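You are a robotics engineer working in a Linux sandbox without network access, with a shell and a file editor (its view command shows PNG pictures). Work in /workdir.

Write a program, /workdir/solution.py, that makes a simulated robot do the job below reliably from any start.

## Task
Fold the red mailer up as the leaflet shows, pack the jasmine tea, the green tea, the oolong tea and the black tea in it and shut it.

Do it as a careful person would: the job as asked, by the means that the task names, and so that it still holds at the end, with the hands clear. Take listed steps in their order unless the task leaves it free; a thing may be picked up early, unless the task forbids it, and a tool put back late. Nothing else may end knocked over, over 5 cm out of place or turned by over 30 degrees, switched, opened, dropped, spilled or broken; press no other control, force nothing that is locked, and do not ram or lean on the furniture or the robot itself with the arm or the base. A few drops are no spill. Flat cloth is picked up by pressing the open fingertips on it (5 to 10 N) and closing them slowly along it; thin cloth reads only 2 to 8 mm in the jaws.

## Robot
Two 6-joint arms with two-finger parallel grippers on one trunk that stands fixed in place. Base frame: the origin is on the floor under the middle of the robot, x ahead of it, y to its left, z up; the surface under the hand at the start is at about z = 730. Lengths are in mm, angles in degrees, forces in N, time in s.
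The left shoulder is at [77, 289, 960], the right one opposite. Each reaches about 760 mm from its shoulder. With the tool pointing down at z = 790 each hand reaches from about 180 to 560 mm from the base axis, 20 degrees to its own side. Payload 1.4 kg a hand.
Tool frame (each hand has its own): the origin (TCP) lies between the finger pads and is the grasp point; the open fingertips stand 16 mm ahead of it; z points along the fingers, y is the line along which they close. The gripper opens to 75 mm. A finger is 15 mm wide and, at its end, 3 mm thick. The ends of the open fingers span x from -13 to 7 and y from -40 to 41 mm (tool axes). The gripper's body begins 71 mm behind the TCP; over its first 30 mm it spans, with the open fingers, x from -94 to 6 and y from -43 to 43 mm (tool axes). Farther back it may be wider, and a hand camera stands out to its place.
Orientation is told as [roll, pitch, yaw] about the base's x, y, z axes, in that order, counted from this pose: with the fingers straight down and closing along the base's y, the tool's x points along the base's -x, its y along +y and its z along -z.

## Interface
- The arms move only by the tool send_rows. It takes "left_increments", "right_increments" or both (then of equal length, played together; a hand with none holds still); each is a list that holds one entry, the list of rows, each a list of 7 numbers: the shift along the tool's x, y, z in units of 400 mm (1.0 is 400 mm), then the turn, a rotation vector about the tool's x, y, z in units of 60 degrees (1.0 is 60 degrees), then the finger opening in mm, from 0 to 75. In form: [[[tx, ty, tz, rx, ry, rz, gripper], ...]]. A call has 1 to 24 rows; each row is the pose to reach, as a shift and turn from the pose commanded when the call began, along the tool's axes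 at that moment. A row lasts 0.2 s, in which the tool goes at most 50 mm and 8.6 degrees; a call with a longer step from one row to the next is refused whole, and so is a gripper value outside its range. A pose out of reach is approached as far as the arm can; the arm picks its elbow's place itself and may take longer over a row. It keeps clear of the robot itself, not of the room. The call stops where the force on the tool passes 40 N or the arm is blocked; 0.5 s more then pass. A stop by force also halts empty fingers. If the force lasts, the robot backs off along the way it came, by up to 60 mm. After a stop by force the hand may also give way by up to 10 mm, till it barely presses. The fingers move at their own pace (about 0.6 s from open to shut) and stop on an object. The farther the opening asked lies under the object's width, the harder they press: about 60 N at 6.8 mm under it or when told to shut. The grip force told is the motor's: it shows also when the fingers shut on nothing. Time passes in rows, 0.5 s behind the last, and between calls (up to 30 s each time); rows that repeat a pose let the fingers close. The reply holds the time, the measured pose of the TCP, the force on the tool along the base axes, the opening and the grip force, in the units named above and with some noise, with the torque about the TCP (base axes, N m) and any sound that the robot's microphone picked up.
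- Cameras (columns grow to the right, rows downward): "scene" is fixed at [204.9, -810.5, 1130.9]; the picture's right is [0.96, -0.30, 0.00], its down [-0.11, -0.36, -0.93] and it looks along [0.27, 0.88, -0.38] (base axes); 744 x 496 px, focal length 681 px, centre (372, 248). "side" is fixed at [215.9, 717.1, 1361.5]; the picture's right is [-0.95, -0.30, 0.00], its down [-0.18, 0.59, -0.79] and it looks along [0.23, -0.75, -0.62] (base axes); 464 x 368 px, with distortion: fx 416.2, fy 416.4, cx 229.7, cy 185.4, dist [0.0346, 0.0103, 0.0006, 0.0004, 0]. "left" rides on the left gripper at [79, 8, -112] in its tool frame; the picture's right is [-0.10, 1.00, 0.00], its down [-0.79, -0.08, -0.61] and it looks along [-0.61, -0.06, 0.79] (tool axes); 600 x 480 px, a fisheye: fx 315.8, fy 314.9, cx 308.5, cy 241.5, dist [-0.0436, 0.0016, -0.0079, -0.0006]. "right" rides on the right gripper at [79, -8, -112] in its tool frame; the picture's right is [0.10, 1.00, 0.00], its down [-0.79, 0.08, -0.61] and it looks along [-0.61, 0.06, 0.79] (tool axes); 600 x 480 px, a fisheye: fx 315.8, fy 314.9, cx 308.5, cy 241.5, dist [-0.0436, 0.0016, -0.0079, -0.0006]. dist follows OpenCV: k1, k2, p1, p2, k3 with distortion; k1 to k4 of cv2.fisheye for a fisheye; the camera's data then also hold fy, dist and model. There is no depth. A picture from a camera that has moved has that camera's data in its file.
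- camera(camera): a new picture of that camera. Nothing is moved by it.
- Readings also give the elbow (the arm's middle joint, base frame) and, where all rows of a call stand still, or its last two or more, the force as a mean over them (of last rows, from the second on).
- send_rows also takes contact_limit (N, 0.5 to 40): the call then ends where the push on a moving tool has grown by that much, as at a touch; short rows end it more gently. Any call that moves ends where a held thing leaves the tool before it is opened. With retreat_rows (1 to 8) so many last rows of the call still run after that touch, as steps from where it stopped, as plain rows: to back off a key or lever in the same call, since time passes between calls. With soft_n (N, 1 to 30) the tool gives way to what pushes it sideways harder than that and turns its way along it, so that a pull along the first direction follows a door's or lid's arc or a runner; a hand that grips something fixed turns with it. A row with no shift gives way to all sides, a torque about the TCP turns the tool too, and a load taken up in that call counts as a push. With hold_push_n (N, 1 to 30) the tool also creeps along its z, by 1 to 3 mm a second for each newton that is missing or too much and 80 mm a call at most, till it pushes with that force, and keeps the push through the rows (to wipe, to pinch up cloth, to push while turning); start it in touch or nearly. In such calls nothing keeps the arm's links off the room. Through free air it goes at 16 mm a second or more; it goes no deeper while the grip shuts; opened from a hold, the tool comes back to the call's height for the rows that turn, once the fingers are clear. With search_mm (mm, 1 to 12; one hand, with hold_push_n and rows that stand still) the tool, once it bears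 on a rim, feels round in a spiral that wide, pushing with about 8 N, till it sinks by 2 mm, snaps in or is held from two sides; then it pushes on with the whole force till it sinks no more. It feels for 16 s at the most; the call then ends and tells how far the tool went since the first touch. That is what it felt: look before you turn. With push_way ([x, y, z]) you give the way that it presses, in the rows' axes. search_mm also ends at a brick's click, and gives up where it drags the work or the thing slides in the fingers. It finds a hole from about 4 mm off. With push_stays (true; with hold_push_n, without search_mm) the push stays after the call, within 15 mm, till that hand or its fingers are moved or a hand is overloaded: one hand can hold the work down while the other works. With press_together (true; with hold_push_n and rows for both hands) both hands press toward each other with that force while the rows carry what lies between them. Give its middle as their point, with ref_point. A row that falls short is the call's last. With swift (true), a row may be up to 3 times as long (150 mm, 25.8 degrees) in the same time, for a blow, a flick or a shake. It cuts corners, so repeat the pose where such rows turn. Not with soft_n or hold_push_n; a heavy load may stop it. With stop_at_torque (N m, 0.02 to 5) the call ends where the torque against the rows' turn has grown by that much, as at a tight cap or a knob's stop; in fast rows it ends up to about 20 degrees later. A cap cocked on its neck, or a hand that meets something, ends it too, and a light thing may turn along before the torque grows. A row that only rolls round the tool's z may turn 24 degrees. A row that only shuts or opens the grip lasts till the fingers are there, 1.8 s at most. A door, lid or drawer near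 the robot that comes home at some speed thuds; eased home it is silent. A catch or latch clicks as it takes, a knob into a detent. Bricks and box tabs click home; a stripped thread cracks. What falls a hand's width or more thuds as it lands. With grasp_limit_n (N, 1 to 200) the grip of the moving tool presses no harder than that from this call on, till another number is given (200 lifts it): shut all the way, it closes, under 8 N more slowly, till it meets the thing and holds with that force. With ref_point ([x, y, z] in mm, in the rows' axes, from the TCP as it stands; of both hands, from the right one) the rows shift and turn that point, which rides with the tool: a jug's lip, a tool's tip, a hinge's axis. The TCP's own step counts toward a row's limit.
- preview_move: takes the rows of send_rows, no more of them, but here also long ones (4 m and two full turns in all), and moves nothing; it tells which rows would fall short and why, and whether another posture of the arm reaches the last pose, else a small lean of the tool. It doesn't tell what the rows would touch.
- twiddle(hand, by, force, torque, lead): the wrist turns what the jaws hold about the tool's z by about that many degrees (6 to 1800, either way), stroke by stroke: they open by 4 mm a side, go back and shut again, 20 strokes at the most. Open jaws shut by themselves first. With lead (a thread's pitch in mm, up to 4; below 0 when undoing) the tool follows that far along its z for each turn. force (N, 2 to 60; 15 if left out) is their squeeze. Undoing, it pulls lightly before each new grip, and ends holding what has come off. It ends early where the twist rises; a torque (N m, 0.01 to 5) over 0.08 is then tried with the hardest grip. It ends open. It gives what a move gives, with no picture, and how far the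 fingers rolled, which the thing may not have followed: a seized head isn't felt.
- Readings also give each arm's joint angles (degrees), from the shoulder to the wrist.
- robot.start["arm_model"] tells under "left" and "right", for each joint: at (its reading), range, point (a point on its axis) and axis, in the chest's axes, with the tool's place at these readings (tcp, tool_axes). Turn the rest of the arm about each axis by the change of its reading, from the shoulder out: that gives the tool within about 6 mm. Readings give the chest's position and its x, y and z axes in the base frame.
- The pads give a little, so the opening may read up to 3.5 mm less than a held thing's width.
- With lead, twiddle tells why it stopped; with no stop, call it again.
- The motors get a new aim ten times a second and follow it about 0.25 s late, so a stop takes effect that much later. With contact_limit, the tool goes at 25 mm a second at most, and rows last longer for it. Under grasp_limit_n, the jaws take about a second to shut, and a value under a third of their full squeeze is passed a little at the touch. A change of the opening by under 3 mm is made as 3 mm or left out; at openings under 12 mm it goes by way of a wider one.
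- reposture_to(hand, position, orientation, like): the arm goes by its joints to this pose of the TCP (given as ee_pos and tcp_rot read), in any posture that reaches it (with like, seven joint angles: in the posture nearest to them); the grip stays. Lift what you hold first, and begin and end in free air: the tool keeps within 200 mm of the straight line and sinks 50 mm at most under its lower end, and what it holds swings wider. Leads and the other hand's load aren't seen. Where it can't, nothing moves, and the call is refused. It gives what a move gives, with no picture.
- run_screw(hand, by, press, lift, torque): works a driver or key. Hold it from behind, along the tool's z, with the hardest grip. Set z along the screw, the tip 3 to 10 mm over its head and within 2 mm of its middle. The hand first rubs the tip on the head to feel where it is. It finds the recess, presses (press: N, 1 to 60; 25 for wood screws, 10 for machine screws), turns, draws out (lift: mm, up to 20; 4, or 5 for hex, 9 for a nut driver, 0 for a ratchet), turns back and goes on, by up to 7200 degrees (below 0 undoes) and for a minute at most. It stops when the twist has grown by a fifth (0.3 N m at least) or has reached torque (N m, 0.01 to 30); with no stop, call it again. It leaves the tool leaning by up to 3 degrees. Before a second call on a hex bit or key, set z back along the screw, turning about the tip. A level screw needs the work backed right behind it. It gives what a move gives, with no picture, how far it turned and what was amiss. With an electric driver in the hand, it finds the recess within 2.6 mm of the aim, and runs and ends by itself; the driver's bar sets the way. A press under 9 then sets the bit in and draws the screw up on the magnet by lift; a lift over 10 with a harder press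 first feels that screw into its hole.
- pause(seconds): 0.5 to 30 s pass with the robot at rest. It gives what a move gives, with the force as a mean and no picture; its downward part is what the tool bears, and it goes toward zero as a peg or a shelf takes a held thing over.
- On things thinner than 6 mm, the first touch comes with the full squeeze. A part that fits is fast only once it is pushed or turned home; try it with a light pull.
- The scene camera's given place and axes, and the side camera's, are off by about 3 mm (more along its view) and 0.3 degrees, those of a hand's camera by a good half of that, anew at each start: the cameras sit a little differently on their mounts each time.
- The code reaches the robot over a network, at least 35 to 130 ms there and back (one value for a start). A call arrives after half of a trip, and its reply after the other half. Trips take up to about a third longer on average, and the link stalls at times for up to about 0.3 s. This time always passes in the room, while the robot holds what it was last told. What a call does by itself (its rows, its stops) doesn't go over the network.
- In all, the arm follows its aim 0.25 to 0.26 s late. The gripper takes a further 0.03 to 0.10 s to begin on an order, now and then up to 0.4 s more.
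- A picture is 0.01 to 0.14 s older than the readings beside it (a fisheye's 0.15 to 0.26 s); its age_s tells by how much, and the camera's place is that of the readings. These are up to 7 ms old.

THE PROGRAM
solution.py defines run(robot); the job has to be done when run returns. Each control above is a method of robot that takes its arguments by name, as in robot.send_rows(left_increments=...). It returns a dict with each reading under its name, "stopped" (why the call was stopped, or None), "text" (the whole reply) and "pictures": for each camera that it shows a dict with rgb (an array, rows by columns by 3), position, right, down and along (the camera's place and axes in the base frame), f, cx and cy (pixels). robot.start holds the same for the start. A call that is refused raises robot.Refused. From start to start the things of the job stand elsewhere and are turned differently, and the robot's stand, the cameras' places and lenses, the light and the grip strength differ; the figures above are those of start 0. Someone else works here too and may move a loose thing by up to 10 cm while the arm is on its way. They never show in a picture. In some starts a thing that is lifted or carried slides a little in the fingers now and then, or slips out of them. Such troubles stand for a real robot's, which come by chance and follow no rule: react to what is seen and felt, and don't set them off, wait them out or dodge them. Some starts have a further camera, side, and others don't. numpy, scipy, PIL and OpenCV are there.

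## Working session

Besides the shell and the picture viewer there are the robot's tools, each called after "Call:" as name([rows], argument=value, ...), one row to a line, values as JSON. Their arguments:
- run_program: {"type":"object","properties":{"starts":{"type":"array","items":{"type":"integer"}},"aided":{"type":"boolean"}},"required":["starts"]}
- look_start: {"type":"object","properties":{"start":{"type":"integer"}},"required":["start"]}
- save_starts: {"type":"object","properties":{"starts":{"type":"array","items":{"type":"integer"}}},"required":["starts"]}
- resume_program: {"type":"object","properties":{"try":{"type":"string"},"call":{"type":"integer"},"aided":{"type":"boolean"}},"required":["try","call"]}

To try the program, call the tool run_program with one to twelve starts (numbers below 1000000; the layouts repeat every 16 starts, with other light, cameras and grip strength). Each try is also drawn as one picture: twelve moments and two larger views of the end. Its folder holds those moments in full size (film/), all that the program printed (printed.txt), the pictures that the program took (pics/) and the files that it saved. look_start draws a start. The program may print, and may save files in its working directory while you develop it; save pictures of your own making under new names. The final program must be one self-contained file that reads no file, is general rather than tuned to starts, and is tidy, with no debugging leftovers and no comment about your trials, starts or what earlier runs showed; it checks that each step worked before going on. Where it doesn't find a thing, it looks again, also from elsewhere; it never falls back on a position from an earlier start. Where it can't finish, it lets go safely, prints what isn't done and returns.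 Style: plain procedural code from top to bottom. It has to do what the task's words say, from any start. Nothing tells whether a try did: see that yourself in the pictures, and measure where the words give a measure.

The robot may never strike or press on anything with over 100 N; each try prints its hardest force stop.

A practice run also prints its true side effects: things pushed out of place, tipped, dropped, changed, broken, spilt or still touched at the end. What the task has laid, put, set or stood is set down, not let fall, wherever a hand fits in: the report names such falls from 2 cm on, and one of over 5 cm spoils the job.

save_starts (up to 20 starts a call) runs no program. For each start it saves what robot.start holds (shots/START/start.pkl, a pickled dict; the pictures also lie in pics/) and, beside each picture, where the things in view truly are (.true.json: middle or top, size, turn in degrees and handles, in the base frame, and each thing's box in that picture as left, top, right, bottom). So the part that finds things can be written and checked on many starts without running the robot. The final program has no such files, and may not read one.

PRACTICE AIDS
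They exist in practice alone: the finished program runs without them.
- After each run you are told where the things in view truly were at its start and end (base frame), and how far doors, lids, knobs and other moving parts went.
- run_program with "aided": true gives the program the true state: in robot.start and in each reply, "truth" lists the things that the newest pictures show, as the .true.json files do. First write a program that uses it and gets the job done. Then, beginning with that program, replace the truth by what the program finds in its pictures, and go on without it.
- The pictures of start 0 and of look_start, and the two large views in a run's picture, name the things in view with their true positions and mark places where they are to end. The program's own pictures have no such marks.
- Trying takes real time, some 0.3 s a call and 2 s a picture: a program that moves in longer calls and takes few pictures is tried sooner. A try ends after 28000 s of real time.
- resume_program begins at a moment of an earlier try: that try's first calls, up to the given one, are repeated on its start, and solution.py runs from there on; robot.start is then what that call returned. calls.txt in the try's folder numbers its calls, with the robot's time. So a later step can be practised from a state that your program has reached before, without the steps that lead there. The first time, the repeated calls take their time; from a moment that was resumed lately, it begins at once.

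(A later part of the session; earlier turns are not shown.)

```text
truly, at the start (base frame, mm): red mailer middle [429.0, -10.0, 731.0], turned -104.0 degrees; jasmine tea middle [498.0, 382.0, 740.0], turned -92.0 degrees; red mailer inside top [433.0, -11.0, 732.0], turned -104.0 degrees; green tea middle [570.0, -277.0, 740.0], turned -25.0 degrees; oolong tea middle [486.0, 298.0, 740.0], turned -105.0 degrees; black tea middle [475.0, -250.0, 740.0], turned 130.0 degrees; red mailer left front ear middle [376.0, 121.0, 731.0], turned to -0.0 degrees (shut 90.0, open 0.0); red mailer front wall middle [347.0, 11.0, 731.0], turned to 0.0 degrees (shut 90.0, open 0.0); red mailer left outer wall middle [459.0, 108.0, 731.0], turned to -0.0 degrees (shut 90.0, open 0.0); red mailer left wall top middle [467.0, 139.0, 731.0], turned to 0.0 degrees (shut 90.0, open 0.0); red mailer left inner wall middle [475.0, 169.0, 731.0], turned to 0.0 degrees (shut 90.0, open 0.0); red mailer right front ear middle [320.0, -100.0, 731.0], turned to -0.0 degrees (shut 90.0, open 0.0); red mailer left back ear middle [539.0, 79.0, 731.0], turned to 0.0 degrees (shut 90.0, open 0.0); red mailer back wall middle [512.0, -31.0, 731.0], turned to -0.0 degrees (shut 90.0, open 0.0); red mailer right outer wall middle [399.0, -128.0, 731.0], turned to -0.0 degrees (shut 90.0, open 0.0); red mailer right inner wall middle [384.0, -190.0, 731.0], turned to 0.0 degrees (shut 90.0, open 0.0)
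truly, at the end (base frame, mm): red mailer right wall top middle [369.0, -91.0, 790.0], turned to 86.3 degrees (shut 90.0, open 0.0); red mailer left wall top middle [399.0, 85.0, 790.0], turned to 88.0 degrees (shut 90.0, open 0.0); red mailer right outer wall middle [369.0, -94.0, 761.0], turned to 89.5 degrees (shut 90.0, open 0.0); red mailer right lid wing middle [370.0, -84.0, 766.0], turned to 89.0 degrees (shut 90.0, open 0.0); red mailer right inner wall middle [370.0, -88.0, 761.0], turned to 93.0 degrees (shut 90.0, open 0.0); red mailer left outer wall middle [400.0, 88.0, 761.0], turned to 89.5 degrees (shut 90.0, open 0.0); red mailer left lid wing middle [397.0, 77.0, 766.0], turned to 94.0 degrees (shut 90.0, open 0.0); red mailer left inner wall middle [399.0, 82.0, 761.0], turned to 91.3 degrees (shut 90.0, open 0.0); red mailer lid middle [384.0, -3.0, 788.0], turned to 91.0 degrees (shut 90.0, open 0.0); red mailer front wall middle [328.0, 7.0, 760.0], turned to 89.1 degrees (shut 90.0, open 0.0); red mailer tuck flap middle [331.0, 6.0, 759.0], turned to 88.7 degrees (shut 90.0, open 0.0)
truly, parts that move: red mailer left front ear turns from 90 (shut) to 0 (open) degrees: -0 at the start, -55.6 to 166.7 on the way, 89.5 at the end; red mailer front wall turns from 90 (shut) to 0 (open) degrees: 0 at the start, 0 to 161.5 on the way, 89.1 at the end; red mailer left outer wall turns from 90 (shut) to 0 (open) degrees: -0 at the start, -1.2 to 90.5 on the way, 89.5 at the end; red mailer left wall top turns from 90 (shut) to 0 (open) degrees: 0 at the start, -1.6 to 92.7 on the way, 88 at the end; red mailer left inner wall turns from 90 (shut) to 0 (open) degrees: 0 at the start, 0 to 138.7 on the way, 91.3 at the end; red mailer right front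 ear turns from 90 (shut) to 0 (open) degrees: -0 at the start, -55.6 to 168.2 on the way, 89.5 at the end; red mailer left back ear turns from 90 (shut) to 0 (open) degrees: 0 at the start, -1.4 to 157.7 on the way, 89.5 at the end; red mailer back wall turns from 90 (shut) to 0 (open) degrees: -0 at the start, -0.6 to 91.3 on the way, 91.3 at the end
The mailer is folded, packed and shut.

start 59: the program ran to its end; ended at 1183 s after 791 calls; force stops 0; side effects: none; picture: runs/132_start59/film.png
truly, at the start (base frame, mm): red mailer middle [363.0, -151.0, 731.0], turned -67.0 degrees; jasmine tea middle [445.0, 68.0, 740.0], turned 155.0 degrees; red mailer inside top [367.0, -149.0, 732.0], turned -67.0 degrees; green tea middle [374.0, -422.0, 740.0], turned -23.0 degrees; oolong tea middle [433.0, 241.0, 740.0], turned 141.0 degrees; black tea middle [242.0, -378.0, 740.0], turned 160.0 degrees; red mailer right front ear middle [329.0, -288.0, 731.0], turned to -0.0 degrees (shut 90.0, open 0.0); red mailer front wall middle [284.0, -184.0, 731.0], turned to 0.0 degrees (shut 90.0, open 0.0); red mailer right outer wall middle [410.0, -263.0, 731.0], turned to -0.0 degrees (shut 90.0, open 0.0); red mailer right wall top middle [422.0, -293.0, 731.0], turned to 0.0 degrees (shut 90.0, open 0.0); red mailer right inner wall middle [434.0, -322.0, 731.0], turned to 0.0 degrees (shut 90.0, open 0.0); red mailer right back ear middle [484.0, -224.0, 731.0], turned to 0.0 degrees (shut 90.0, open 0.0); red mailer left front ear middle [241.0, -78.0, 731.0], turned to -0.0 degrees (shut 90.0, open 0.0); red mailer back wall middle [442.0, -118.0, 731.0], turned to -0.0 degrees (shut 90.0, open 0.0); red mailer left outer wall middle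 [316.0, -39.0, 731.0], turned to -0.0 degrees (shut 90.0, open 0.0); red mailer left wall top middle [304.0, -9.0, 731.0], turned to 0.0 degrees (shut 90.0, open 0.0)
truly, at the end (base frame, mm): red mailer left wall top middle [408.0, 96.0, 790.0], turned to 87.4 degrees (shut 90.0, open 0.0); red mailer right wall top middle [384.0, -82.0, 790.0], turned to 86.9 degrees (shut 90.0, open 0.0); red mailer left outer wall middle [408.0, 98.0, 761.0], turned to 89.5 degrees (shut 90.0, open 0.0); red mailer left lid wing middle [406.0, 87.0, 766.0], turned to 93.2 degrees (shut 90.0, open 0.0); red mailer left inner wall middle [407.0, 92.0, 761.0], turned to 91.9 degrees (shut 90.0, open 0.0); red mailer right outer wall middle [384.0, -85.0, 761.0], turned to 89.5 degrees (shut 90.0, open 0.0); red mailer right lid wing middle [385.0, -74.0, 766.0], turned to 91.6 degrees (shut 90.0, open 0.0); red mailer right inner wall middle [385.0, -79.0, 761.0], turned to 92.4 degrees (shut 90.0, open 0.0); red mailer lid middle [396.0, 7.0, 788.0], turned to 91.0 degrees (shut 90.0, open 0.0); red mailer front wall middle [340.0, 14.0, 760.0], turned to 89.1 degrees (shut 90.0, open 0.0); red mailer tuck flap middle [342.0, 14.0, 759.0], turned to 88.7 degrees (shut 90.0, open 0.0); red mailer back wall middle [451.0, 0.0, 761.0], turned to 91.3 degrees (shut 90.0, open 0.0)
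truly, parts that move: red mailer right front ear turns from 90 (shut) to 0 (open) degrees: -0 at the start, -51.4 to 170.8 on the way, 89.5 at the end; red mailer front wall turns from 90 (shut) to 0 (open) degrees: 0 at the start, 0 to 160.1 on the way, 89.1 at the end; red mailer right outer wall turns from 90 (shut) to 0 (open) degrees: -0 at the start, -5.8 to 90.5 on the way, 89.5 at the end; red mailer right wall top turns from 90 (shut) to 0 (open) degrees: 0 at the start, -2.3 to 90.7 on the way, 86.9 at the end; red mailer right inner wall turns from 90 (shut) to 0 (open) degrees: 0 at the start, 0 to 133.4 on the way, 92.4 at the end; red mailer right back ear turns from 90 (shut) to 0 (open) degrees: 0 at the start, -1.4 to 172 on the way, 89.5 at the end; red mailer left front ear turns from 90 (shut) to 0 (open) degrees: -0 at the start, -51.4 to 167 on the way, 89.5 at the end; red mailer back wall turns from 90 (shut) to 0 (open) degrees: -0 at the start, -0.2 to 91.3 on the way, 91.3 at the end
93 TROUBLE the crease of the right inner stands at only 22 degrees [('curl_sides', 2010), ('curl_side', 1550), ('wrench', 1092), ('require', 1046)]
The mailer is folded, packed and shut.

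start 60: the program ran to its end; ended at 1073 s after 707 calls; force stops 1, the hardest at 42 N; side effects: none; picture: runs/132_start60/film.png
truly, at the start (base frame, mm): red mailer middle [406.0, -111.0, 731.0], turned -77.0 degrees; jasmine tea middle [410.0, 177.0, 740.0], turned 101.0 degrees; red mailer inside top [409.0, -110.0, 732.0], turned -77.0 degrees; green tea middle [447.0, -388.0, 740.0], turned 134.0 degrees; oolong tea middle [583.0, 250.0, 740.0], turned -154.0 degrees; black tea middle [623.0, -278.0, 740.0], turned -139.0 degrees; red mailer front wall middle [323.0, -130.0, 731.0], turned to 0.0 degrees (shut 90.0, open 0.0); red mailer right front ear middle [349.0, -241.0, 731.0], turned to -0.0 degrees (shut 90.0, open 0.0); red mailer right outer wall middle [433.0, -230.0, 731.0], turned to -0.0 degrees (shut 90.0, open 0.0); red mailer right wall top middle [440.0, -261.0, 731.0], turned to 0.0 degrees (shut 90.0, open 0.0); red mailer left front ear middle [298.0, -19.0, 731.0], turned to -0.0 degrees (shut 90.0, open 0.0); red mailer right inner wall middle [447.0, -292.0, 731.0], turned to 0.0 degrees (shut 90.0, open 0.0); red mailer left outer wall middle [378.0, 7.0, 731.0], turned to -0.0 degrees (shut 90.0, open 0.0); red mailer right back ear middle [513.0, -203.0, 731.0], turned to 0.0 degrees (shut 90.0, open 0.0); red mailer back wall middle [489.0, -92.0, 731.0], turned to -0.0 degrees (shut 90.0, open 0.0); red mailer left wall top middle [371.0, 39.0, 731.0], turned to 0.0 degrees (shut 90.0, open 0.0)
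truly, at the end (base frame, mm): red mailer right wall top middle [400.0, -87.0, 790.0], turned to 86.9 degrees (shut 90.0, open 0.0); red mailer left wall top middle [419.0, 91.0, 790.0], turned to 87.8 degrees (shut 90.0, open 0.0); red mailer right outer wall middle [399.0, -90.0, 761.0], turned to 89.5 degrees (shut 90.0, open 0.0); red mailer right lid wing middle [400.0, -80.0, 766.0], turned to 89.7 degrees (shut 90.0, open 0.0); red mailer left outer wall middle [420.0, 94.0, 761.0], turned to 89.5 degrees (shut 90.0, open 0.0); red mailer right inner wall middle [400.0, -84.0, 761.0], turned to 92.4 degrees (shut 90.0, open 0.0); red mailer left lid wing middle [418.0, 82.0, 766.0], turned to 94.6 degrees (shut 90.0, open 0.0); red mailer left inner wall middle [419.0, 88.0, 761.0], turned to 91.5 degrees (shut 90.0, open 0.0); red mailer lid middle [410.0, 2.0, 788.0], turned to 91.0 degrees (shut 90.0, open 0.0); red mailer front wall middle [353.0, 8.0, 760.0], turned to 89.1 degrees (shut 90.0, open 0.0); red mailer tuck flap middle [356.0, 8.0, 759.0], turned to 88.7 degrees (shut 90.0, open 0.0); red mailer back wall middle [465.0, -4.0, 761.0], turned to 91.3 degrees (shut 90.0, open 0.0)
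truly, parts that move: red mailer front wall turns from 90 (shut) to 0 (open) degrees: 0 at the start, -0.1 to 158.9 on the way, 89.1 at the end; red mailer right front ear turns from 90 (shut) to 0 (open) degrees: -0 at the start, -47.7 to 166.3 on the way, 89.5 at the end; red mailer right outer wall turns from 90 (shut) to 0 (open) degrees: -0 at the start, -4 to 90.5 on the way, 89.5 at the end; red mailer right wall top turns from 90 (shut) to 0 (open) degrees: 0 at the start, -2.2 to 91 on the way, 86.9 at the end; red mailer left front ear turns from 90 (shut) to 0 (open) degrees: -0 at the start, -47.7 to 165.1 on the way, 89.5 at the end; red mailer right inner wall turns from 90 (shut) to 0 (open) degrees: 0 at the start, 0 to 137.1 on the way, 92.4 at the end; red mailer left outer wall turns from 90 (shut) to 0 (open) degrees: -0 at the start, -2.1 to 90.5 on the way, 89.5 at the end; red mailer right back ear turns from 90 (shut) to 0 (open) degrees: 0 at the start, -1.3 to 168.4 on the way, 89.5 at the end
The mailer is folded, packed and shut.

start 61: the program ran to its end; ended at 1111 s after 709 calls; force stops 1, the hardest at 40 N; side effects: none; picture: runs/132_start61/film.png
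truly, at the start (base frame, mm): red mailer middle [429.0, 10.0, 731.0], turned -112.0 degrees; jasmine tea middle [649.0, 160.0, 740.0], turned 169.0 degrees; red mailer inside top [433.0, 9.0, 732.0], turned -112.0 degrees; green tea middle [516.0, -367.0, 740.0], turned 104.0 degrees; oolong tea middle [552.0, 320.0, 740.0], turned -130.0 degrees; black tea middle [412.0, -253.0, 740.0], turned 44.0 degrees; red mailer right front ear middle [309.0, -64.0, 731.0], turned to -0.0 degrees (shut 90.0, open 0.0); red mailer right wall top middle [372.0, -132.0, 731.0], turned to 0.0 degrees (shut 90.0, open 0.0); red mailer right inner wall middle [360.0, -161.0, 731.0], turned to 0.0 degrees (shut 90.0, open 0.0); red mailer right outer wall middle [384.0, -102.0, 731.0], turned to -0.0 degrees (shut 90.0, open 0.0); red mailer left front ear middle [394.0, 147.0, 731.0], turned to -0.0 degrees (shut 90.0, open 0.0); red mailer front wall middle [350.0, 42.0, 731.0], turned to 0.0 degrees (shut 90.0, open 0.0); red mailer right back ear middle [465.0, -127.0, 731.0], turned to 0.0 degrees (shut 90.0, open 0.0); red mailer left outer wall middle [475.0, 123.0, 731.0], turned to -0.0 degrees (shut 90.0, open 0.0); red mailer left wall top middle [486.0, 153.0, 731.0], turned to 0.0 degrees (shut 90.0, open 0.0); red mailer left inner wall middle [498.0, 182.0, 731.0], turned to 0.0 degrees (shut 90.0, open 0.0)
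truly, at the end (base frame, mm): red mailer left wall top middle [389.0, 93.0, 790.0], turned to 87.9 degrees (shut 90.0, open 0.0); red mailer right wall top middle [371.0, -85.0, 790.0], turned to 86.0 degrees (shut 90.0, open 0.0); red mailer left outer wall middle [389.0, 96.0, 761.0], turned to 89.5 degrees (shut 90.0, open 0.0); red mailer left lid wing middle [388.0, 84.0, 766.0], turned to 94.7 degrees (shut 90.0, open 0.0); red mailer left inner wall middle [389.0, 90.0, 761.0], turned to 91.4 degrees (shut 90.0, open 0.0); red mailer right outer wall middle [371.0, -88.0, 761.0], turned to 89.5 degrees (shut 90.0, open 0.0); red mailer right lid wing middle [371.0, -78.0, 766.0], turned to 89.0 degrees (shut 90.0, open 0.0); red mailer right inner wall middle [371.0, -81.0, 761.0], turned to 93.3 degrees (shut 90.0, open 0.0); red mailer lid middle [380.0, 4.0, 788.0], turned to 91.0 degrees (shut 90.0, open 0.0); red mailer front wall middle [324.0, 10.0, 760.0], turned to 89.1 degrees (shut 90.0, open 0.0); red mailer tuck flap middle [326.0, 10.0, 759.0], turned to 88.7 degrees (shut 90.0, open 0.0); red mailer back wall middle [435.0, -1.0, 761.0], turned to 91.3 degrees (shut 90.0, open 0.0)
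truly, parts that move: red mailer right front ear turns from 90 (shut) to 0 (open) degrees: -0 at the start, -52.8 to 169.3 on the way, 89.5 at the end; red mailer right wall top turns from 90 (shut) to 0 (open) degrees: 0 at the start, -2.1 to 90.4 on the way, 86 at the end; red mailer right inner wall turns from 90 (shut) to 0 (open) degrees: 0 at the start, 0 to 138.3 on the way, 93.3 at the end; red mailer right outer wall turns from 90 (shut) to 0 (open) degrees: -0 at the start, -2.6 to 90.5 on the way, 89.5 at the end; red mailer left front ear turns from 90 (shut) to 0 (open) degrees: -0 at the start, -52.8 to 165.7 on the way, 89.5 at the end; red mailer front wall turns from 90 (shut) to 0 (open) degrees: 0 at the start, 0 to 160.4 on the way, 89.1 at the end; red mailer right back ear turns from 90 (shut) to 0 (open) degrees: 0 at the start, -1.7 to 164.2 on the way, 89.5 at the end; red mailer left outer wall turns from 90 (shut) to 0 (open) degrees: -0 at the start, -1.6 to 90.5 on the way, 89.5 at the end
The mailer is folded, packed and shut.

start 62: the program ran to its end; ended at 1085 s after 734 calls; force stops 1, the hardest at 40 N; side effects: none; picture: runs/132_start62/film.png
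truly, at the start (base frame, mm): red mailer middle [336.0, -97.0, 731.0], turned -118.0 degrees; jasmine tea middle [309.0, 151.0, 740.0], turned 2.0 degrees; red mailer inside top [340.0, -99.0, 732.0], turned -118.0 degrees; green tea middle [289.0, -415.0, 740.0], turned 135.0 degrees; oolong tea middle [525.0, 167.0, 740.0], turned 132.0 degrees; black tea middle [527.0, -395.0, 740.0], turned 7.0 degrees; red mailer left front ear middle [315.0, 43.0, 731.0], turned to -0.0 degrees (shut 90.0, open 0.0); red mailer left wall top middle [408.0, 39.0, 731.0], turned to 0.0 degrees (shut 90.0, open 0.0); red mailer left outer wall middle [393.0, 10.0, 731.0], turned to -0.0 degrees (shut 90.0, open 0.0); red mailer left inner wall middle [423.0, 66.0, 731.0], turned to 0.0 degrees (shut 90.0, open 0.0); red mailer front wall middle [261.0, -58.0, 731.0], turned to 0.0 degrees (shut 90.0, open 0.0); red mailer right back ear middle [358.0, -237.0, 731.0], turned to 0.0 degrees (shut 90.0, open 0.0); red mailer right inner wall middle [250.0, -261.0, 731.0], turned to 0.0 degrees (shut 90.0, open 0.0); red mailer left back ear middle [464.0, -36.0, 731.0], turned to 0.0 degrees (shut 90.0, open 0.0); red mailer right lid wing middle [439.0, -269.0, 731.0], turned to 0.0 degrees (shut 90.0, open 0.0); red mailer right wall top middle [265.0, -233.0, 731.0], turned to 0.0 degrees (shut 90.0, open 0.0)
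truly, at the end (base frame, mm): red mailer left wall top middle [408.0, 95.0, 790.0], turned to 87.1 degrees (shut 90.0, open 0.0); red mailer right wall top middle [384.0, -83.0, 790.0], turned to 82.2 degrees (shut 90.0, open 0.0); red mailer left outer wall middle [408.0, 97.0, 761.0], turned to 89.5 degrees (shut 90.0, open 0.0); red mailer left lid wing middle [407.0, 86.0, 766.0], turned to 93.6 degrees (shut 90.0, open 0.0); red mailer right outer wall middle [384.0, -85.0, 761.0], turned to 89.6 degrees (shut 90.0, open 0.0); red mailer left inner wall middle [408.0, 91.0, 761.0], turned to 92.2 degrees (shut 90.0, open 0.0); red mailer right lid wing middle [385.0, -76.0, 766.0], turned to 89.3 degrees (shut 90.0, open 0.0); red mailer right inner wall middle [385.0, -79.0, 762.0], turned to 97.1 degrees (shut 90.0, open 0.0); red mailer lid middle [396.0, 6.0, 788.0], turned to 91.0 degrees (shut 90.0, open 0.0); red mailer front wall middle [340.0, 14.0, 760.0], turned to 89.1 degrees (shut 90.0, open 0.0); red mailer tuck flap middle [342.0, 13.0, 759.0], turned to 88.7 degrees (shut 90.0, open 0.0)
truly, parts that move: red mailer left front ear turns from 90 (shut) to 0 (open) degrees: -0 at the start, -55.9 to 167.9 on the way, 89.5 at the end; red mailer left wall top turns from 90 (shut) to 0 (open) degrees: 0 at the start, -1.6 to 90.7 on the way, 87.1 at the end; red mailer left outer wall turns from 90 (shut) to 0 (open) degrees: -0 at the start, -2.3 to 90.5 on the way, 89.5 at the end; red mailer left inner wall turns from 90 (shut) to 0 (open) degrees: 0 at the start, 0 to 138.1 on the way, 92.2 at the end; red mailer front wall turns from 90 (shut) to 0 (open) degrees: 0 at the start, 0 to 161.6 on the way, 89.1 at the end; red mailer right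 back ear turns from 90 (shut) to 0 (open) degrees: 0 at the start, -1.3 to 172 on the way, 89.5 at the end; red mailer right inner wall turns from 90 (shut) to 0 (open) degrees: 0 at the start, 0 to 138.1 on the way, 97.1 at the end; red mailer left back ear turns from 90 (shut) to 0 (open) degrees: 0 at the start, -1.2 to 157.3 on the way, 89.5 at the end
The mailer is folded, packed and shut.

start 63: the program ran to its end; ended at 1105 s after 733 calls; force stops 0; side effects: none; picture: runs/132_start63/film.png
truly, at the start (base frame, mm): red mailer middle [349.0, -144.0, 731.0], turned -117.0 degrees; jasmine tea middle [367.0, 148.0, 740.0], turned 84.0 degrees; red mailer inside top [353.0, -146.0, 732.0], turned -117.0 degrees; green tea middle [434.0, -366.0, 740.0], turned -111.0 degrees; oolong tea middle [268.0, 123.0, 740.0], turned -10.0 degrees; black tea middle [623.0, -372.0, 740.0], turned 25.0 degrees; red mailer left front ear middle [325.0, -5.0, 731.0], turned to -0.0 degrees (shut 90.0, open 0.0); red mailer right outer wall middle [295.0, -253.0, 731.0], turned to -0.0 degrees (shut 90.0, open 0.0); red mailer right wall top middle [280.0, -282.0, 731.0], turned to 0.0 degrees (shut 90.0, open 0.0); red mailer right back ear middle [373.0, -284.0, 731.0], turned to 0.0 degrees (shut 90.0, open 0.0); red mailer right inner wall middle [266.0, -310.0, 731.0], turned to 0.0 degrees (shut 90.0, open 0.0); red mailer front wall middle [273.0, -106.0, 731.0], turned to 0.0 degrees (shut 90.0, open 0.0); red mailer left outer wall middle [403.0, -36.0, 731.0], turned to -0.0 degrees (shut 90.0, open 0.0); red mailer left wall top middle [418.0, -7.0, 731.0], turned to 0.0 degrees (shut 90.0, open 0.0); red mailer right front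 ear middle [223.0, -209.0, 731.0], turned to -0.0 degrees (shut 90.0, open 0.0); red mailer left inner wall middle [432.0, 21.0, 731.0], turned to 0.0 degrees (shut 90.0, open 0.0)
truly, at the end (base frame, mm): red mailer left wall top middle [406.0, 100.0, 790.0], turned to 88.0 degrees (shut 90.0, open 0.0); red mailer right wall top middle [383.0, -77.0, 790.0], turned to 86.7 degrees (shut 90.0, open 0.0); red mailer left outer wall middle [406.0, 103.0, 761.0], turned to 89.5 degrees (shut 90.0, open 0.0); red mailer left lid wing middle [404.0, 92.0, 766.0], turned to 93.6 degrees (shut 90.0, open 0.0); red mailer left inner wall middle [405.0, 97.0, 761.0], turned to 91.3 degrees (shut 90.0, open 0.0); red mailer right outer wall middle [383.0, -80.0, 761.0], turned to 89.5 degrees (shut 90.0, open 0.0); red mailer right lid wing middle [384.0, -70.0, 766.0], turned to 90.7 degrees (shut 90.0, open 0.0); red mailer right inner wall middle [384.0, -74.0, 761.0], turned to 92.6 degrees (shut 90.0, open 0.0); red mailer lid middle [395.0, 12.0, 788.0], turned to 91.0 degrees (shut 90.0, open 0.0); red mailer front wall middle [338.0, 19.0, 760.0], turned to 89.1 degrees (shut 90.0, open 0.0); red mailer tuck flap middle [341.0, 18.0, 759.0], turned to 88.6 degrees (shut 90.0, open 0.0); red mailer back wall middle [450.0, 4.0, 761.0], turned to 91.3 degrees (shut 90.0, open 0.0)
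truly, parts that move: red mailer left front ear turns from 90 (shut) to 0 (open) degrees: -0 at the start, -54.6 to 164.6 on the way, 89.5 at the end; red mailer right outer wall turns from 90 (shut) to 0 (open) degrees: -0 at the start, -0.7 to 90.5 on the way, 89.5 at the end; red mailer right wall top turns from 90 (shut) to 0 (open) degrees: 0 at the start, -2.1 to 90.7 on the way, 86.7 at the end; red mailer right back ear turns from 90 (shut) to 0 (open) degrees: 0 at the start, -1.5 to 172 on the way, 89.5 at the end; red mailer right inner wall turns from 90 (shut) to 0 (open) degrees: 0 at the start, 0 to 134.6 on the way, 92.6 at the end; red mailer front wall turns from 90 (shut) to 0 (open) degrees: 0 at the start, 0 to 161.1 on the way, 89.1 at the end; red mailer left outer wall turns from 90 (shut) to 0 (open) degrees: -0 at the start, -1.9 to 90.4 on the way, 89.5 at the end; red mailer left wall top turns from 90 (shut) to 0 (open) degrees: 0 at the start, -1.3 to 92.4 on the way, 88 at the end
The mailer is folded, packed and shut.
```

```bash
cd /workdir; for k in 52 53 54 55 56 57 58 59 60 61 62 63; do echo "== $k"; grep -E "TROUBLE|^END|stopped in row|^real" runs/132_start$k/log.txt | cut -c1-210 | grep -v "held thing left" | grep -v "was blocked"; done
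```

```text
== 52
TROUBLE the crease of the left inner stands at only 20 degrees [('curl_sides', 2010), ('curl_side', 1550), ('wrench', 1092), ('require', 1046)] T 297 -48 -9  li=18
END T 378 8 -9  ri=93 rt=86 ro=90 rw=89 back=91 lid=91 front=89 tuck=89 li=91 lt=88 lo=90 lw=94
real 1675 clock 1115.7 calls 752
== 53
  ! 398 stopped in row 24 (left hand): the force on the tool passed its limit at 40 N (the readings are from after the stop); the commanded pose is now the measured one
END T 386 3 -7  ri=92 rt=87 ro=90 front=89 back=91 rw=89 lid=91 lo=90 lt=88 li=92 lw=94 tuck=89
real 1584 clock 1052.5 calls 710
== 54
  ! 386 stopped in row 24 (left hand): the force on the tool passed its limit at 43 N (the readings are from after the stop); the commanded pose is now the measured one
END T 383 9 -6  ro=90 front=89 rt=82 ri=97 lo=90 rw=89 li=92 lt=87 lw=94 lid=91 tuck=89
real 1579 clock 1016.2 calls 703
== 55
END T 390 4 -10  tuck=89 li=91 lt=88 lid=91 lo=90 rw=90 lw=93 back=91 front=89 ro=90 rt=86 ri=93
real 1678 clock 1091.3 calls 729
== 56
TROUBLE the tuck flap does not give way [('shut', 1934), ('tuck_in', 1918)] T 387 7 -7  rt=89 lt=88 lo=90 li=91 back=90 rw=88 lid=2 front=90 lw=94 tuck=129
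END T 376 6 -7  ro=90 rt=89 lt=88 lo=90 li=91 ri=90 back=91 rw=89 lid=91 front=89 lw=94 tuck=89
real 1743 clock 1168.4 calls 796
== 57
  ! 397 stopped in row 20 (left hand): the force on the tool passed its limit at 40 N (the readings are from after the stop); the commanded pose is now the measured one
END T 391 4 -7  rt=86 ro=90 ri=94 front=89 lt=87 li=92 lo=90 back=91 lw=93 lid=91 rw=89 tuck=89
real 1697 clock 1115.4 calls 726
== 58
END T 384 -3 -10  front=89 lo=90 lt=88 li=91 ro=90 ri=93 rt=86 lw=94 lid=91 rw=89 tuck=89
real 1601 clock 1069.2 calls 728
== 59
TROUBLE the crease of the right inner stands at only 22 degrees [('curl_sides', 2010), ('curl_side', 1550), ('wrench', 1092), ('require', 1046)] T 365 -153 23  ri=20
END T 396 7 -7  front=89 ro=90 rt=87 ri=92 back=91 lo=90 lt=87 li=92 lw=93 lid=91 tuck=89 rw=92
real 1762 clock 1181.2 calls 791
== 60
  ! 411 stopped in row 5 (left hand): the force on the tool passed its limit at 42 N (the readings are from after the stop); the commanded pose is now the measured one
END T 410 2 -6  front=89 ro=90 rt=87 ri=92 lo=90 back=91 lt=88 li=92 lw=95 lid=91 tuck=89 rw=90
real 1647 clock 1070.9 calls 707
== 61
  ! 394 stopped in row 18 (left hand): the force on the tool passed its limit at 40 N (the readings are from after the stop); the commanded pose is now the measured one
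END T 380 4 -6  rt=86 ri=93 ro=90 front=89 lo=90 lt=88 li=91 back=91 lw=95 lid=91 rw=89 tuck=89
real 1695 clock 1107.9 calls 709
== 62
  ! 391 stopped in row 18 (left hand): the force on the tool passed its limit at 40 N (the readings are from after the stop); the commanded pose is now the measured one
END T 396 6 -8  lt=87 lo=90 li=92 front=89 ri=97 rw=89 rt=82 ro=90 lid=91 lw=94 tuck=89
real 1615 clock 1083.8 calls 734
== 63
END T 395 12 -7  ro=90 rt=87 ri=93 front=89 lo=90 lt=88 li=91 back=91 rw=91 lid=91 lw=94 tuck=89
real 1660 clock 1102.1 calls 733
```

View /workdir/runs/132_start56/film.png

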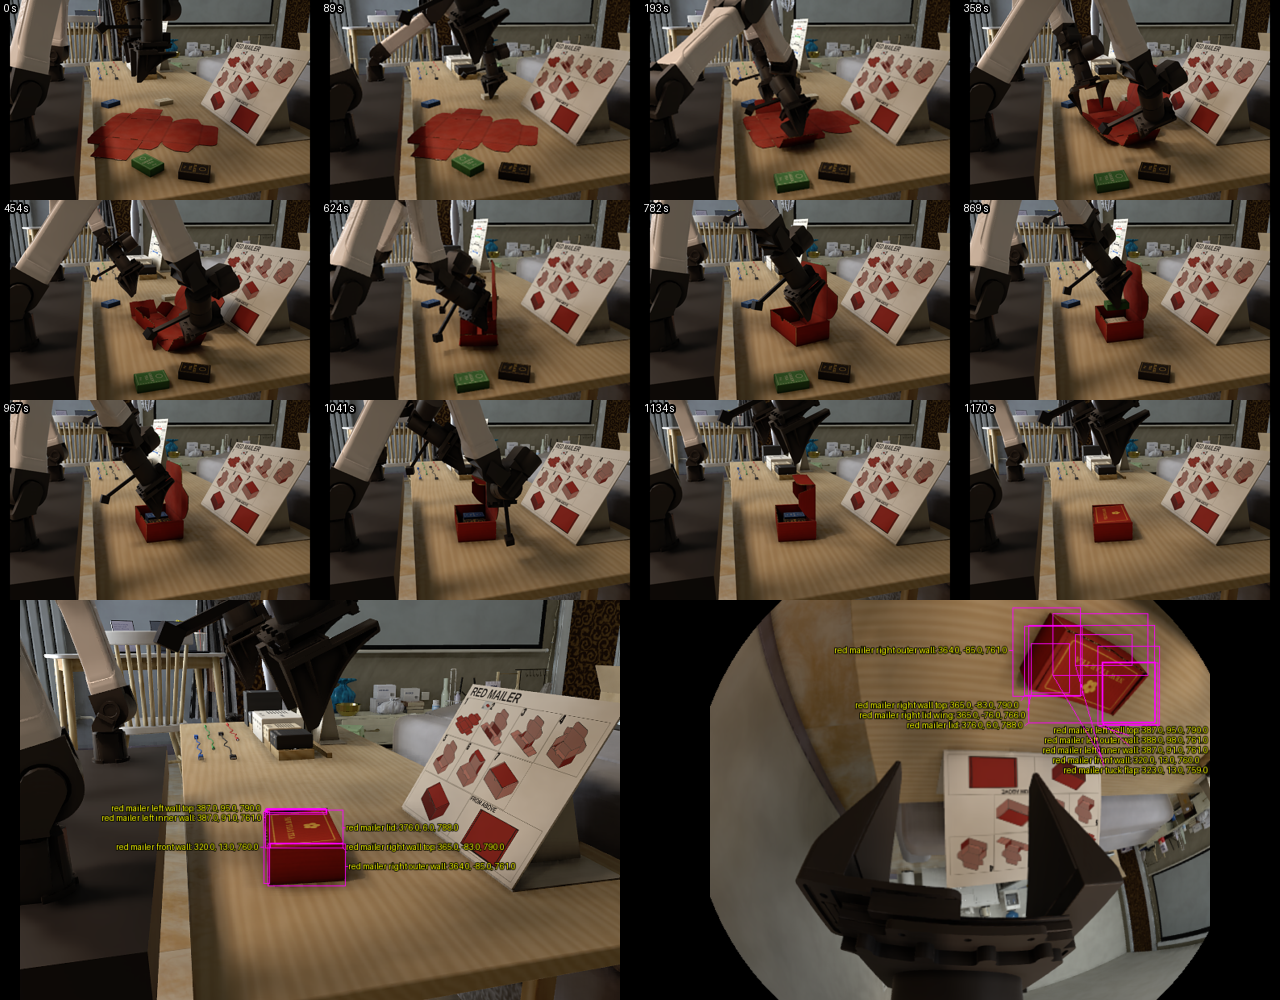

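```bash
cd /workdir; F='s/ (lfe|lo|lt|lbe|rfe|ro|rt|rbe|front|lw|rw)=-?[0-9]+//g'; grep -A12 "## shut" runs/132_start56/log.txt | sed -E "$F" | cut -c1-200; grep -h -E "^(rammed|pinched)" runs/132_*/log.txt | sed -E "$F" | cut -c1-120; grep -B12 -A8 "TROUBLE" runs/132_start52/log.txt | cut -c1-170;  grep -B8 -A8 "TROUBLE" runs/132_start59/log.txt | cut -c1-170
```

```text
## shut left call 741 t 1086.0 real 1656
  off 743 left [ 35.8  36.3 -61.7  31.2   9.4 -43.7] [-6.0, 1.3, -0.6] []
  sv 747 off [12. -3.] 0.0 moved 7 0 q 0.90 1s 
rammed l [ 30.1  -4.  139.9] g 54.2 0.5 F [-4.7, 3.0, 1.0]  T 385 6 -7  li=91 ri=90 back=90 lid=1 tuck=142
pinched l [ 38.9   8.  128.7] g 45.7 8.7 F [4.0, -3.5, -0.7]  T 387 7 -7  li=91 back=90 lid=2 tuck=129
TROUBLE the tuck flap does not give way [('shut', 1934), ('tuck_in', 1918)] T 387 7 -7  li=91 back=90 lid=2 tuck=129
  sv 771 off [ 7. -3.] -0.0 moved 4 0 q 0.87 2s lid 1/1 tuck 88/87 lw 94/94 rw 88/88
  sv 775 off [13. -4.] -0.2 moved 6 0 q 0.90 1s 
rammed l [ 23.7  -0.5 139.3] g 54.6 0.1 F [-10.1, 7.6, -1.8]  T 387 7 -7  li=91 ri=90 back=90 tuck=138
pinched l [ 43.2   1.2 142.5] g 30.7 1.6 F [6.0, -6.7, -0.5]  T 388 7 -7  li=91 ri=90 back=90 lid=2 tuck=146
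carried [  7.4   0.  130.1] l [  4.7   7.2 123. ] g 26.6 0.4 F [5.5, -4.1, -0.1]  T 380 9 -7  li=91 ri=90 back=91 lid=21 tuck=150
carried [-13.3  -0.  105.5] l [-12.7   6.7 109.2] g 26.6 1.6 F [3.1, -3.3, 1.8]  T 380 9 -7  li=91 ri=90 back=91 lid=38 tuck=148
  sv 785 off [ 8. -6.] -0.3 moved 12 0 q 0.93 1s lid 43/38
rammed l [ 27.   -1.9 142.9] g 54.3 0.2 F [-9.2, 7.3, -1.2]  T 383 5 -8  ri=93 back=90 lid=-2 tuck=132 li=91
pinched l [ 46.1  -0.7 145.5] g 34.0 1.0 F [7.6, -7.3, 2.3]  T 383 5 -8  ri=93 back=89 tuck=138 li=91
rammed l [ 29.4  -2.7 142.6] g 54.1 0.1 F [-8.3, 6.9, -0.5]  T 390 1 -7  ri=92 back=90 lid=-2 li=92 tuck=134
pinched l [ 46.9   1.  143.2] g 34.1 1.4 F [5.1, -6.2, 0.5]  T 391 1 -7  ri=92 back=89 li=92 tuck=140
rammed l [ 28.1  -0.3 141.9] g 54.1 0.6 F [-9.2, 7.4, -0.9]  T 386 7 -6  ri=97 back=89 li=92 lid=-1 tuck=136
pinched l [ 47.   -0.6 146.5] g 33.7 1.7 F [7.5, -7.9, 2.7]  T 386 7 -6  ri=97 back=89 li=92 lid=-2 tuck=139
rammed l [ 28.9   0.9 141.9] g 54.4 0.0 F [-8.7, 7.4, -1.0]  T 395 1 -9  tuck=136 li=91 back=89 ri=93
pinched l [ 46.    0.2 145.6] g 33.8 1.3 F [7.1, -5.8, 2.1]  T 395 1 -9  tuck=138 li=91 back=89 ri=93
rammed l [ 30.1  -4.  139.9] g 54.2 0.5 F [-4.7, 3.0, 1.0]  T 385 6 -7  li=91 ri=90 back=90 lid=1 tuck=142
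pinched l [ 38.9   8.  128.7] g 45.7 8.7 F [4.0, -3.5, -0.7]  T 387 7 -7  li=91 back=90 lid=2 tuck=129
rammed l [ 23.7  -0.5 139.3] g 54.6 0.1 F [-10.1, 7.6, -1.8]  T 387 7 -7  li=91 ri=90 back=90 tuck=138
pinched l [ 43.2   1.2 142.5] g 30.7 1.6 F [6.0, -6.7, -0.5]  T 388 7 -7  li=91 ri=90 back=90 lid=2 tuck=146
rammed l [ 28.   -0.2 141.9] g 54.4 0.0 F [-8.2, 7.4, 0.0]  T 395 3 -7  ri=93 li=92 back=90 tuck=136
pinched l [ 45.7  -0.3 145.5] g 34.0 2.0 F [4.2, -2.8, -0.1]  T 395 3 -7  ri=93 li=92 back=89 tuck=138
rammed l [ 28.8   0.5 140.2] g 54.2 0.0 F [-5.6, 4.8, -0.1]  T 387 -3 -9  li=91 back=89 ri=93 tuck=140
pinched l [ 45.7   1.1 147.9] g 33.5 1.3 F [6.3, -5.6, 1.7]  T 387 -3 -9  li=91 back=89 ri=93 tuck=136
rammed l [ 26.1  -0.4 141.6] g 54.3 0.1 F [-8.9, 7.3, -1.6]  T 404 4 -8  ri=92 back=90 li=92 lid=-1 tuck=134
pinched l [ 44.8   1.3 143.2] g 31.2 1.6 F [3.2, -3.1, 0.4]  T 404 4 -8  ri=92 back=89 li=92 lid=1 tuck=143
rammed l [ 29.   -1.8 142.4] g 54.0 0.6 F [-9.0, 6.9, -0.6]  T 412 2 -6  ri=92 back=89 li=92 lid=-2 tuck=132
pinched l [ 45.5   2.2 144.2] g 33.8 1.1 F [6.5, -6.8, 1.7]  T 413 2 -6  ri=92 back=89 li=92 tuck=139
rammed l [ 30.3   0.1 141.8] g 54.1 0.1 F [-7.8, 6.0, -0.8]  T 389 1 -7  ri=93 li=91 back=90 tuck=136
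pinched l [ 45.5   0.1 144. ] g 34.0 1.0 F [7.2, -8.1, 1.4]  T 389 1 -7  ri=93 li=91 back=89 tuck=140
rammed l [ 29.6  -0.7 140.4] g 54.2 0.3 F [-8.5, 7.3, -0.2]  T 401 2 -8  li=92 ri=97 back=89 lid=-2 tuck=136
pinched l [ 45.5  -0.3 144.9] g 33.8 1.3 F [7.2, -8.5, 2.0]  T 401 2 -8  li=92 ri=97 back=89 tuck=138
rammed l [ 30.8  -0.4 141.3] g 54.2 0.2 F [-8.5, 7.3, -0.5]  T 403 5 -7  ri=92 li=91 back=90 lid=-2 tuck=137
pinched l [ 46.   -0.2 145.5] g 33.6 1.7 F [5.8, -5.4, 0.2]  T 403 5 -7  ri=92 li=91 back=89 tuck=138
close oolong tea [478. 142.] 141 0.75 2 T 296 -53 -9  
round l [142.1 213.7   4.8] g 72.4 0.0 F [0.0, -0.3, 2.7]  T 296 -53 -9  
tea l [140.5 217.9   4.8] g 45.1 12.5 F [-5.3, 2.2, 0.6]  T 296 -53 -9  
above l [ 34.3 416.   49. ] g 45.1 12.4 F [3.5, -0.3, -2.1]  T 296 -53 -9  
down l [ 39.6 417.5   5.8] g 45.1 12.0 F [-0.2, -0.4, 5.3]  T 296 -53 -9  
close oolong tea [406.  355.2] 99 0.79 1 T 296 -53 -9  
## curl_sides call 69 t 114.6 real 148
lift left left 8 20 [-0.2  0.   1. ] T 296 -53 -9  
  sv 73 off [7. 3.] 0.4 moved 1 0 q 0.98 1s 
top l [ 17.4 155.6  -0.6] g 15.9 0.1 F [-1.3, 2.4, 19.5]  T 297 -50 -9  
top l [ 20.  155.7  -0.4] g 21.9 0.1 F [-2.2, 2.7, 17.2]  T 297 -48 -9  li=18
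  sv 90 off [6. 3.] -0.0 moved 5 0 q 0.94 1s li 20/18
TROUBLE the crease of the left inner stands at only 20 degrees [('curl_sides', 2010), ('curl_side', 1550), ('wrench', 1092), ('require', 1046)] T 297 -48 -9  li=18
  sv 108 off [7. 2.] -0.0 moved 1 0 q 0.98 3s front -1/0 back -0/-0 lid -0/-0 tuck 0/0 lfe 0/0 lbe -1/0? lo -2/-0 li 22/18 lw -0/0? rfe -1/0 rbe -0/0 ro -0/0 ri 0/-0 rw -
lift left left 10 20 [-0.2  0.   1. ] T 297 -48 -9  li=18
  sv 112 off [6. 3.] -0.1 moved 1 0 q 0.97 1s 
  off 117 left [  0.4   5.4   0.6 -13.4  -7.1   4.3] [-2.1, 4.0, 21.6] []
top l [ 14.9 153.6  -1. ] g 52.9 7.7 F [-2.1, 4.0, 21.6]  T 296 -47 -10  li=69
top l [ 23.4 154.3   0.4] g 29.4 0.0 F [-3.0, 1.8, 18.9]  T 299 -44 -10  li=74 lt=12
top l [ 21.3 153.6   1.5] g 2.4 13.0 F [-2.9, 2.8, 17.6]  T 299 -42 -10  li=137
  sv 137 off [8. 2.] 0.2 moved 7 0 q 0.91 1s li 72/68
down l [224.8 445.    5.6] g 45.0 10.8 F [-0.8, -0.3, 4.8]  T 363 -151 23  
close oolong tea [393.  347.1] 99 0.80 3 T 363 -151 23  
## curl_sides call 71 t 121.1 real 158
lift right right 14 0 [-0.4  0.   0.9] T 363 -151 23  
  sv 76 off [-7.  3.] -0.2 moved 1 0 q 0.98 1s 
top r [  -5.5 -151.8   -1.5] g 18.9 0.0 F [2.1, 0.2, 18.4]  T 363 -153 23  
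top r [  -5.8 -151.8   -1.7] g 56.1 9.0 F [0.3, 0.0, 21.7]  T 364 -154 23  rt=1 ri=51
  sv 93 off [-8.  3.] 0.1 moved 3 0 q 0.98 1s ri 22/20
TROUBLE the crease of the right inner stands at only 22 degrees [('curl_sides', 2010), ('curl_side', 1550), ('wrench', 1092), ('require', 1046)] T 365 -153 23  ri=20
  sv 110 off [-6.  4.] 0.1 moved 2 0 q 0.99 3s front -1/0 back -1/-0 lid 0/0 tuck 0/-0? lfe -0/0 lbe -1/0 lo -1/0 li 1/-0 lw -0/0 rfe -1/0 rbe -1/0 ro -1/-0 ri 23/20 rw -
lift right right 14 0 [-0.4  0.   0.9] T 365 -153 23  ri=20
  sv 114 off [-7.  3.] 0.1 moved 2 0 q 0.98 1s 
top r [  -4.5 -153.     2.6] g 44.4 14.1 F [-0.9, 0.8, 23.5]  T 365 -154 23  ri=75
top r [  -4.1 -151.1   -1.5] g 46.5 9.1 F [-0.7, 0.3, 22.8]  T 363 -154 24  ri=77
  sv 131 off [-7.  2.] -0.1 moved 4 2 q 0.98 1s ri 29/28
take right right 58 1.0 1.0 T 360 -152 25  ri=28
  sv 135 off [-6.  4.] -0.1 moved 1 0 q 0.97 1s 
```

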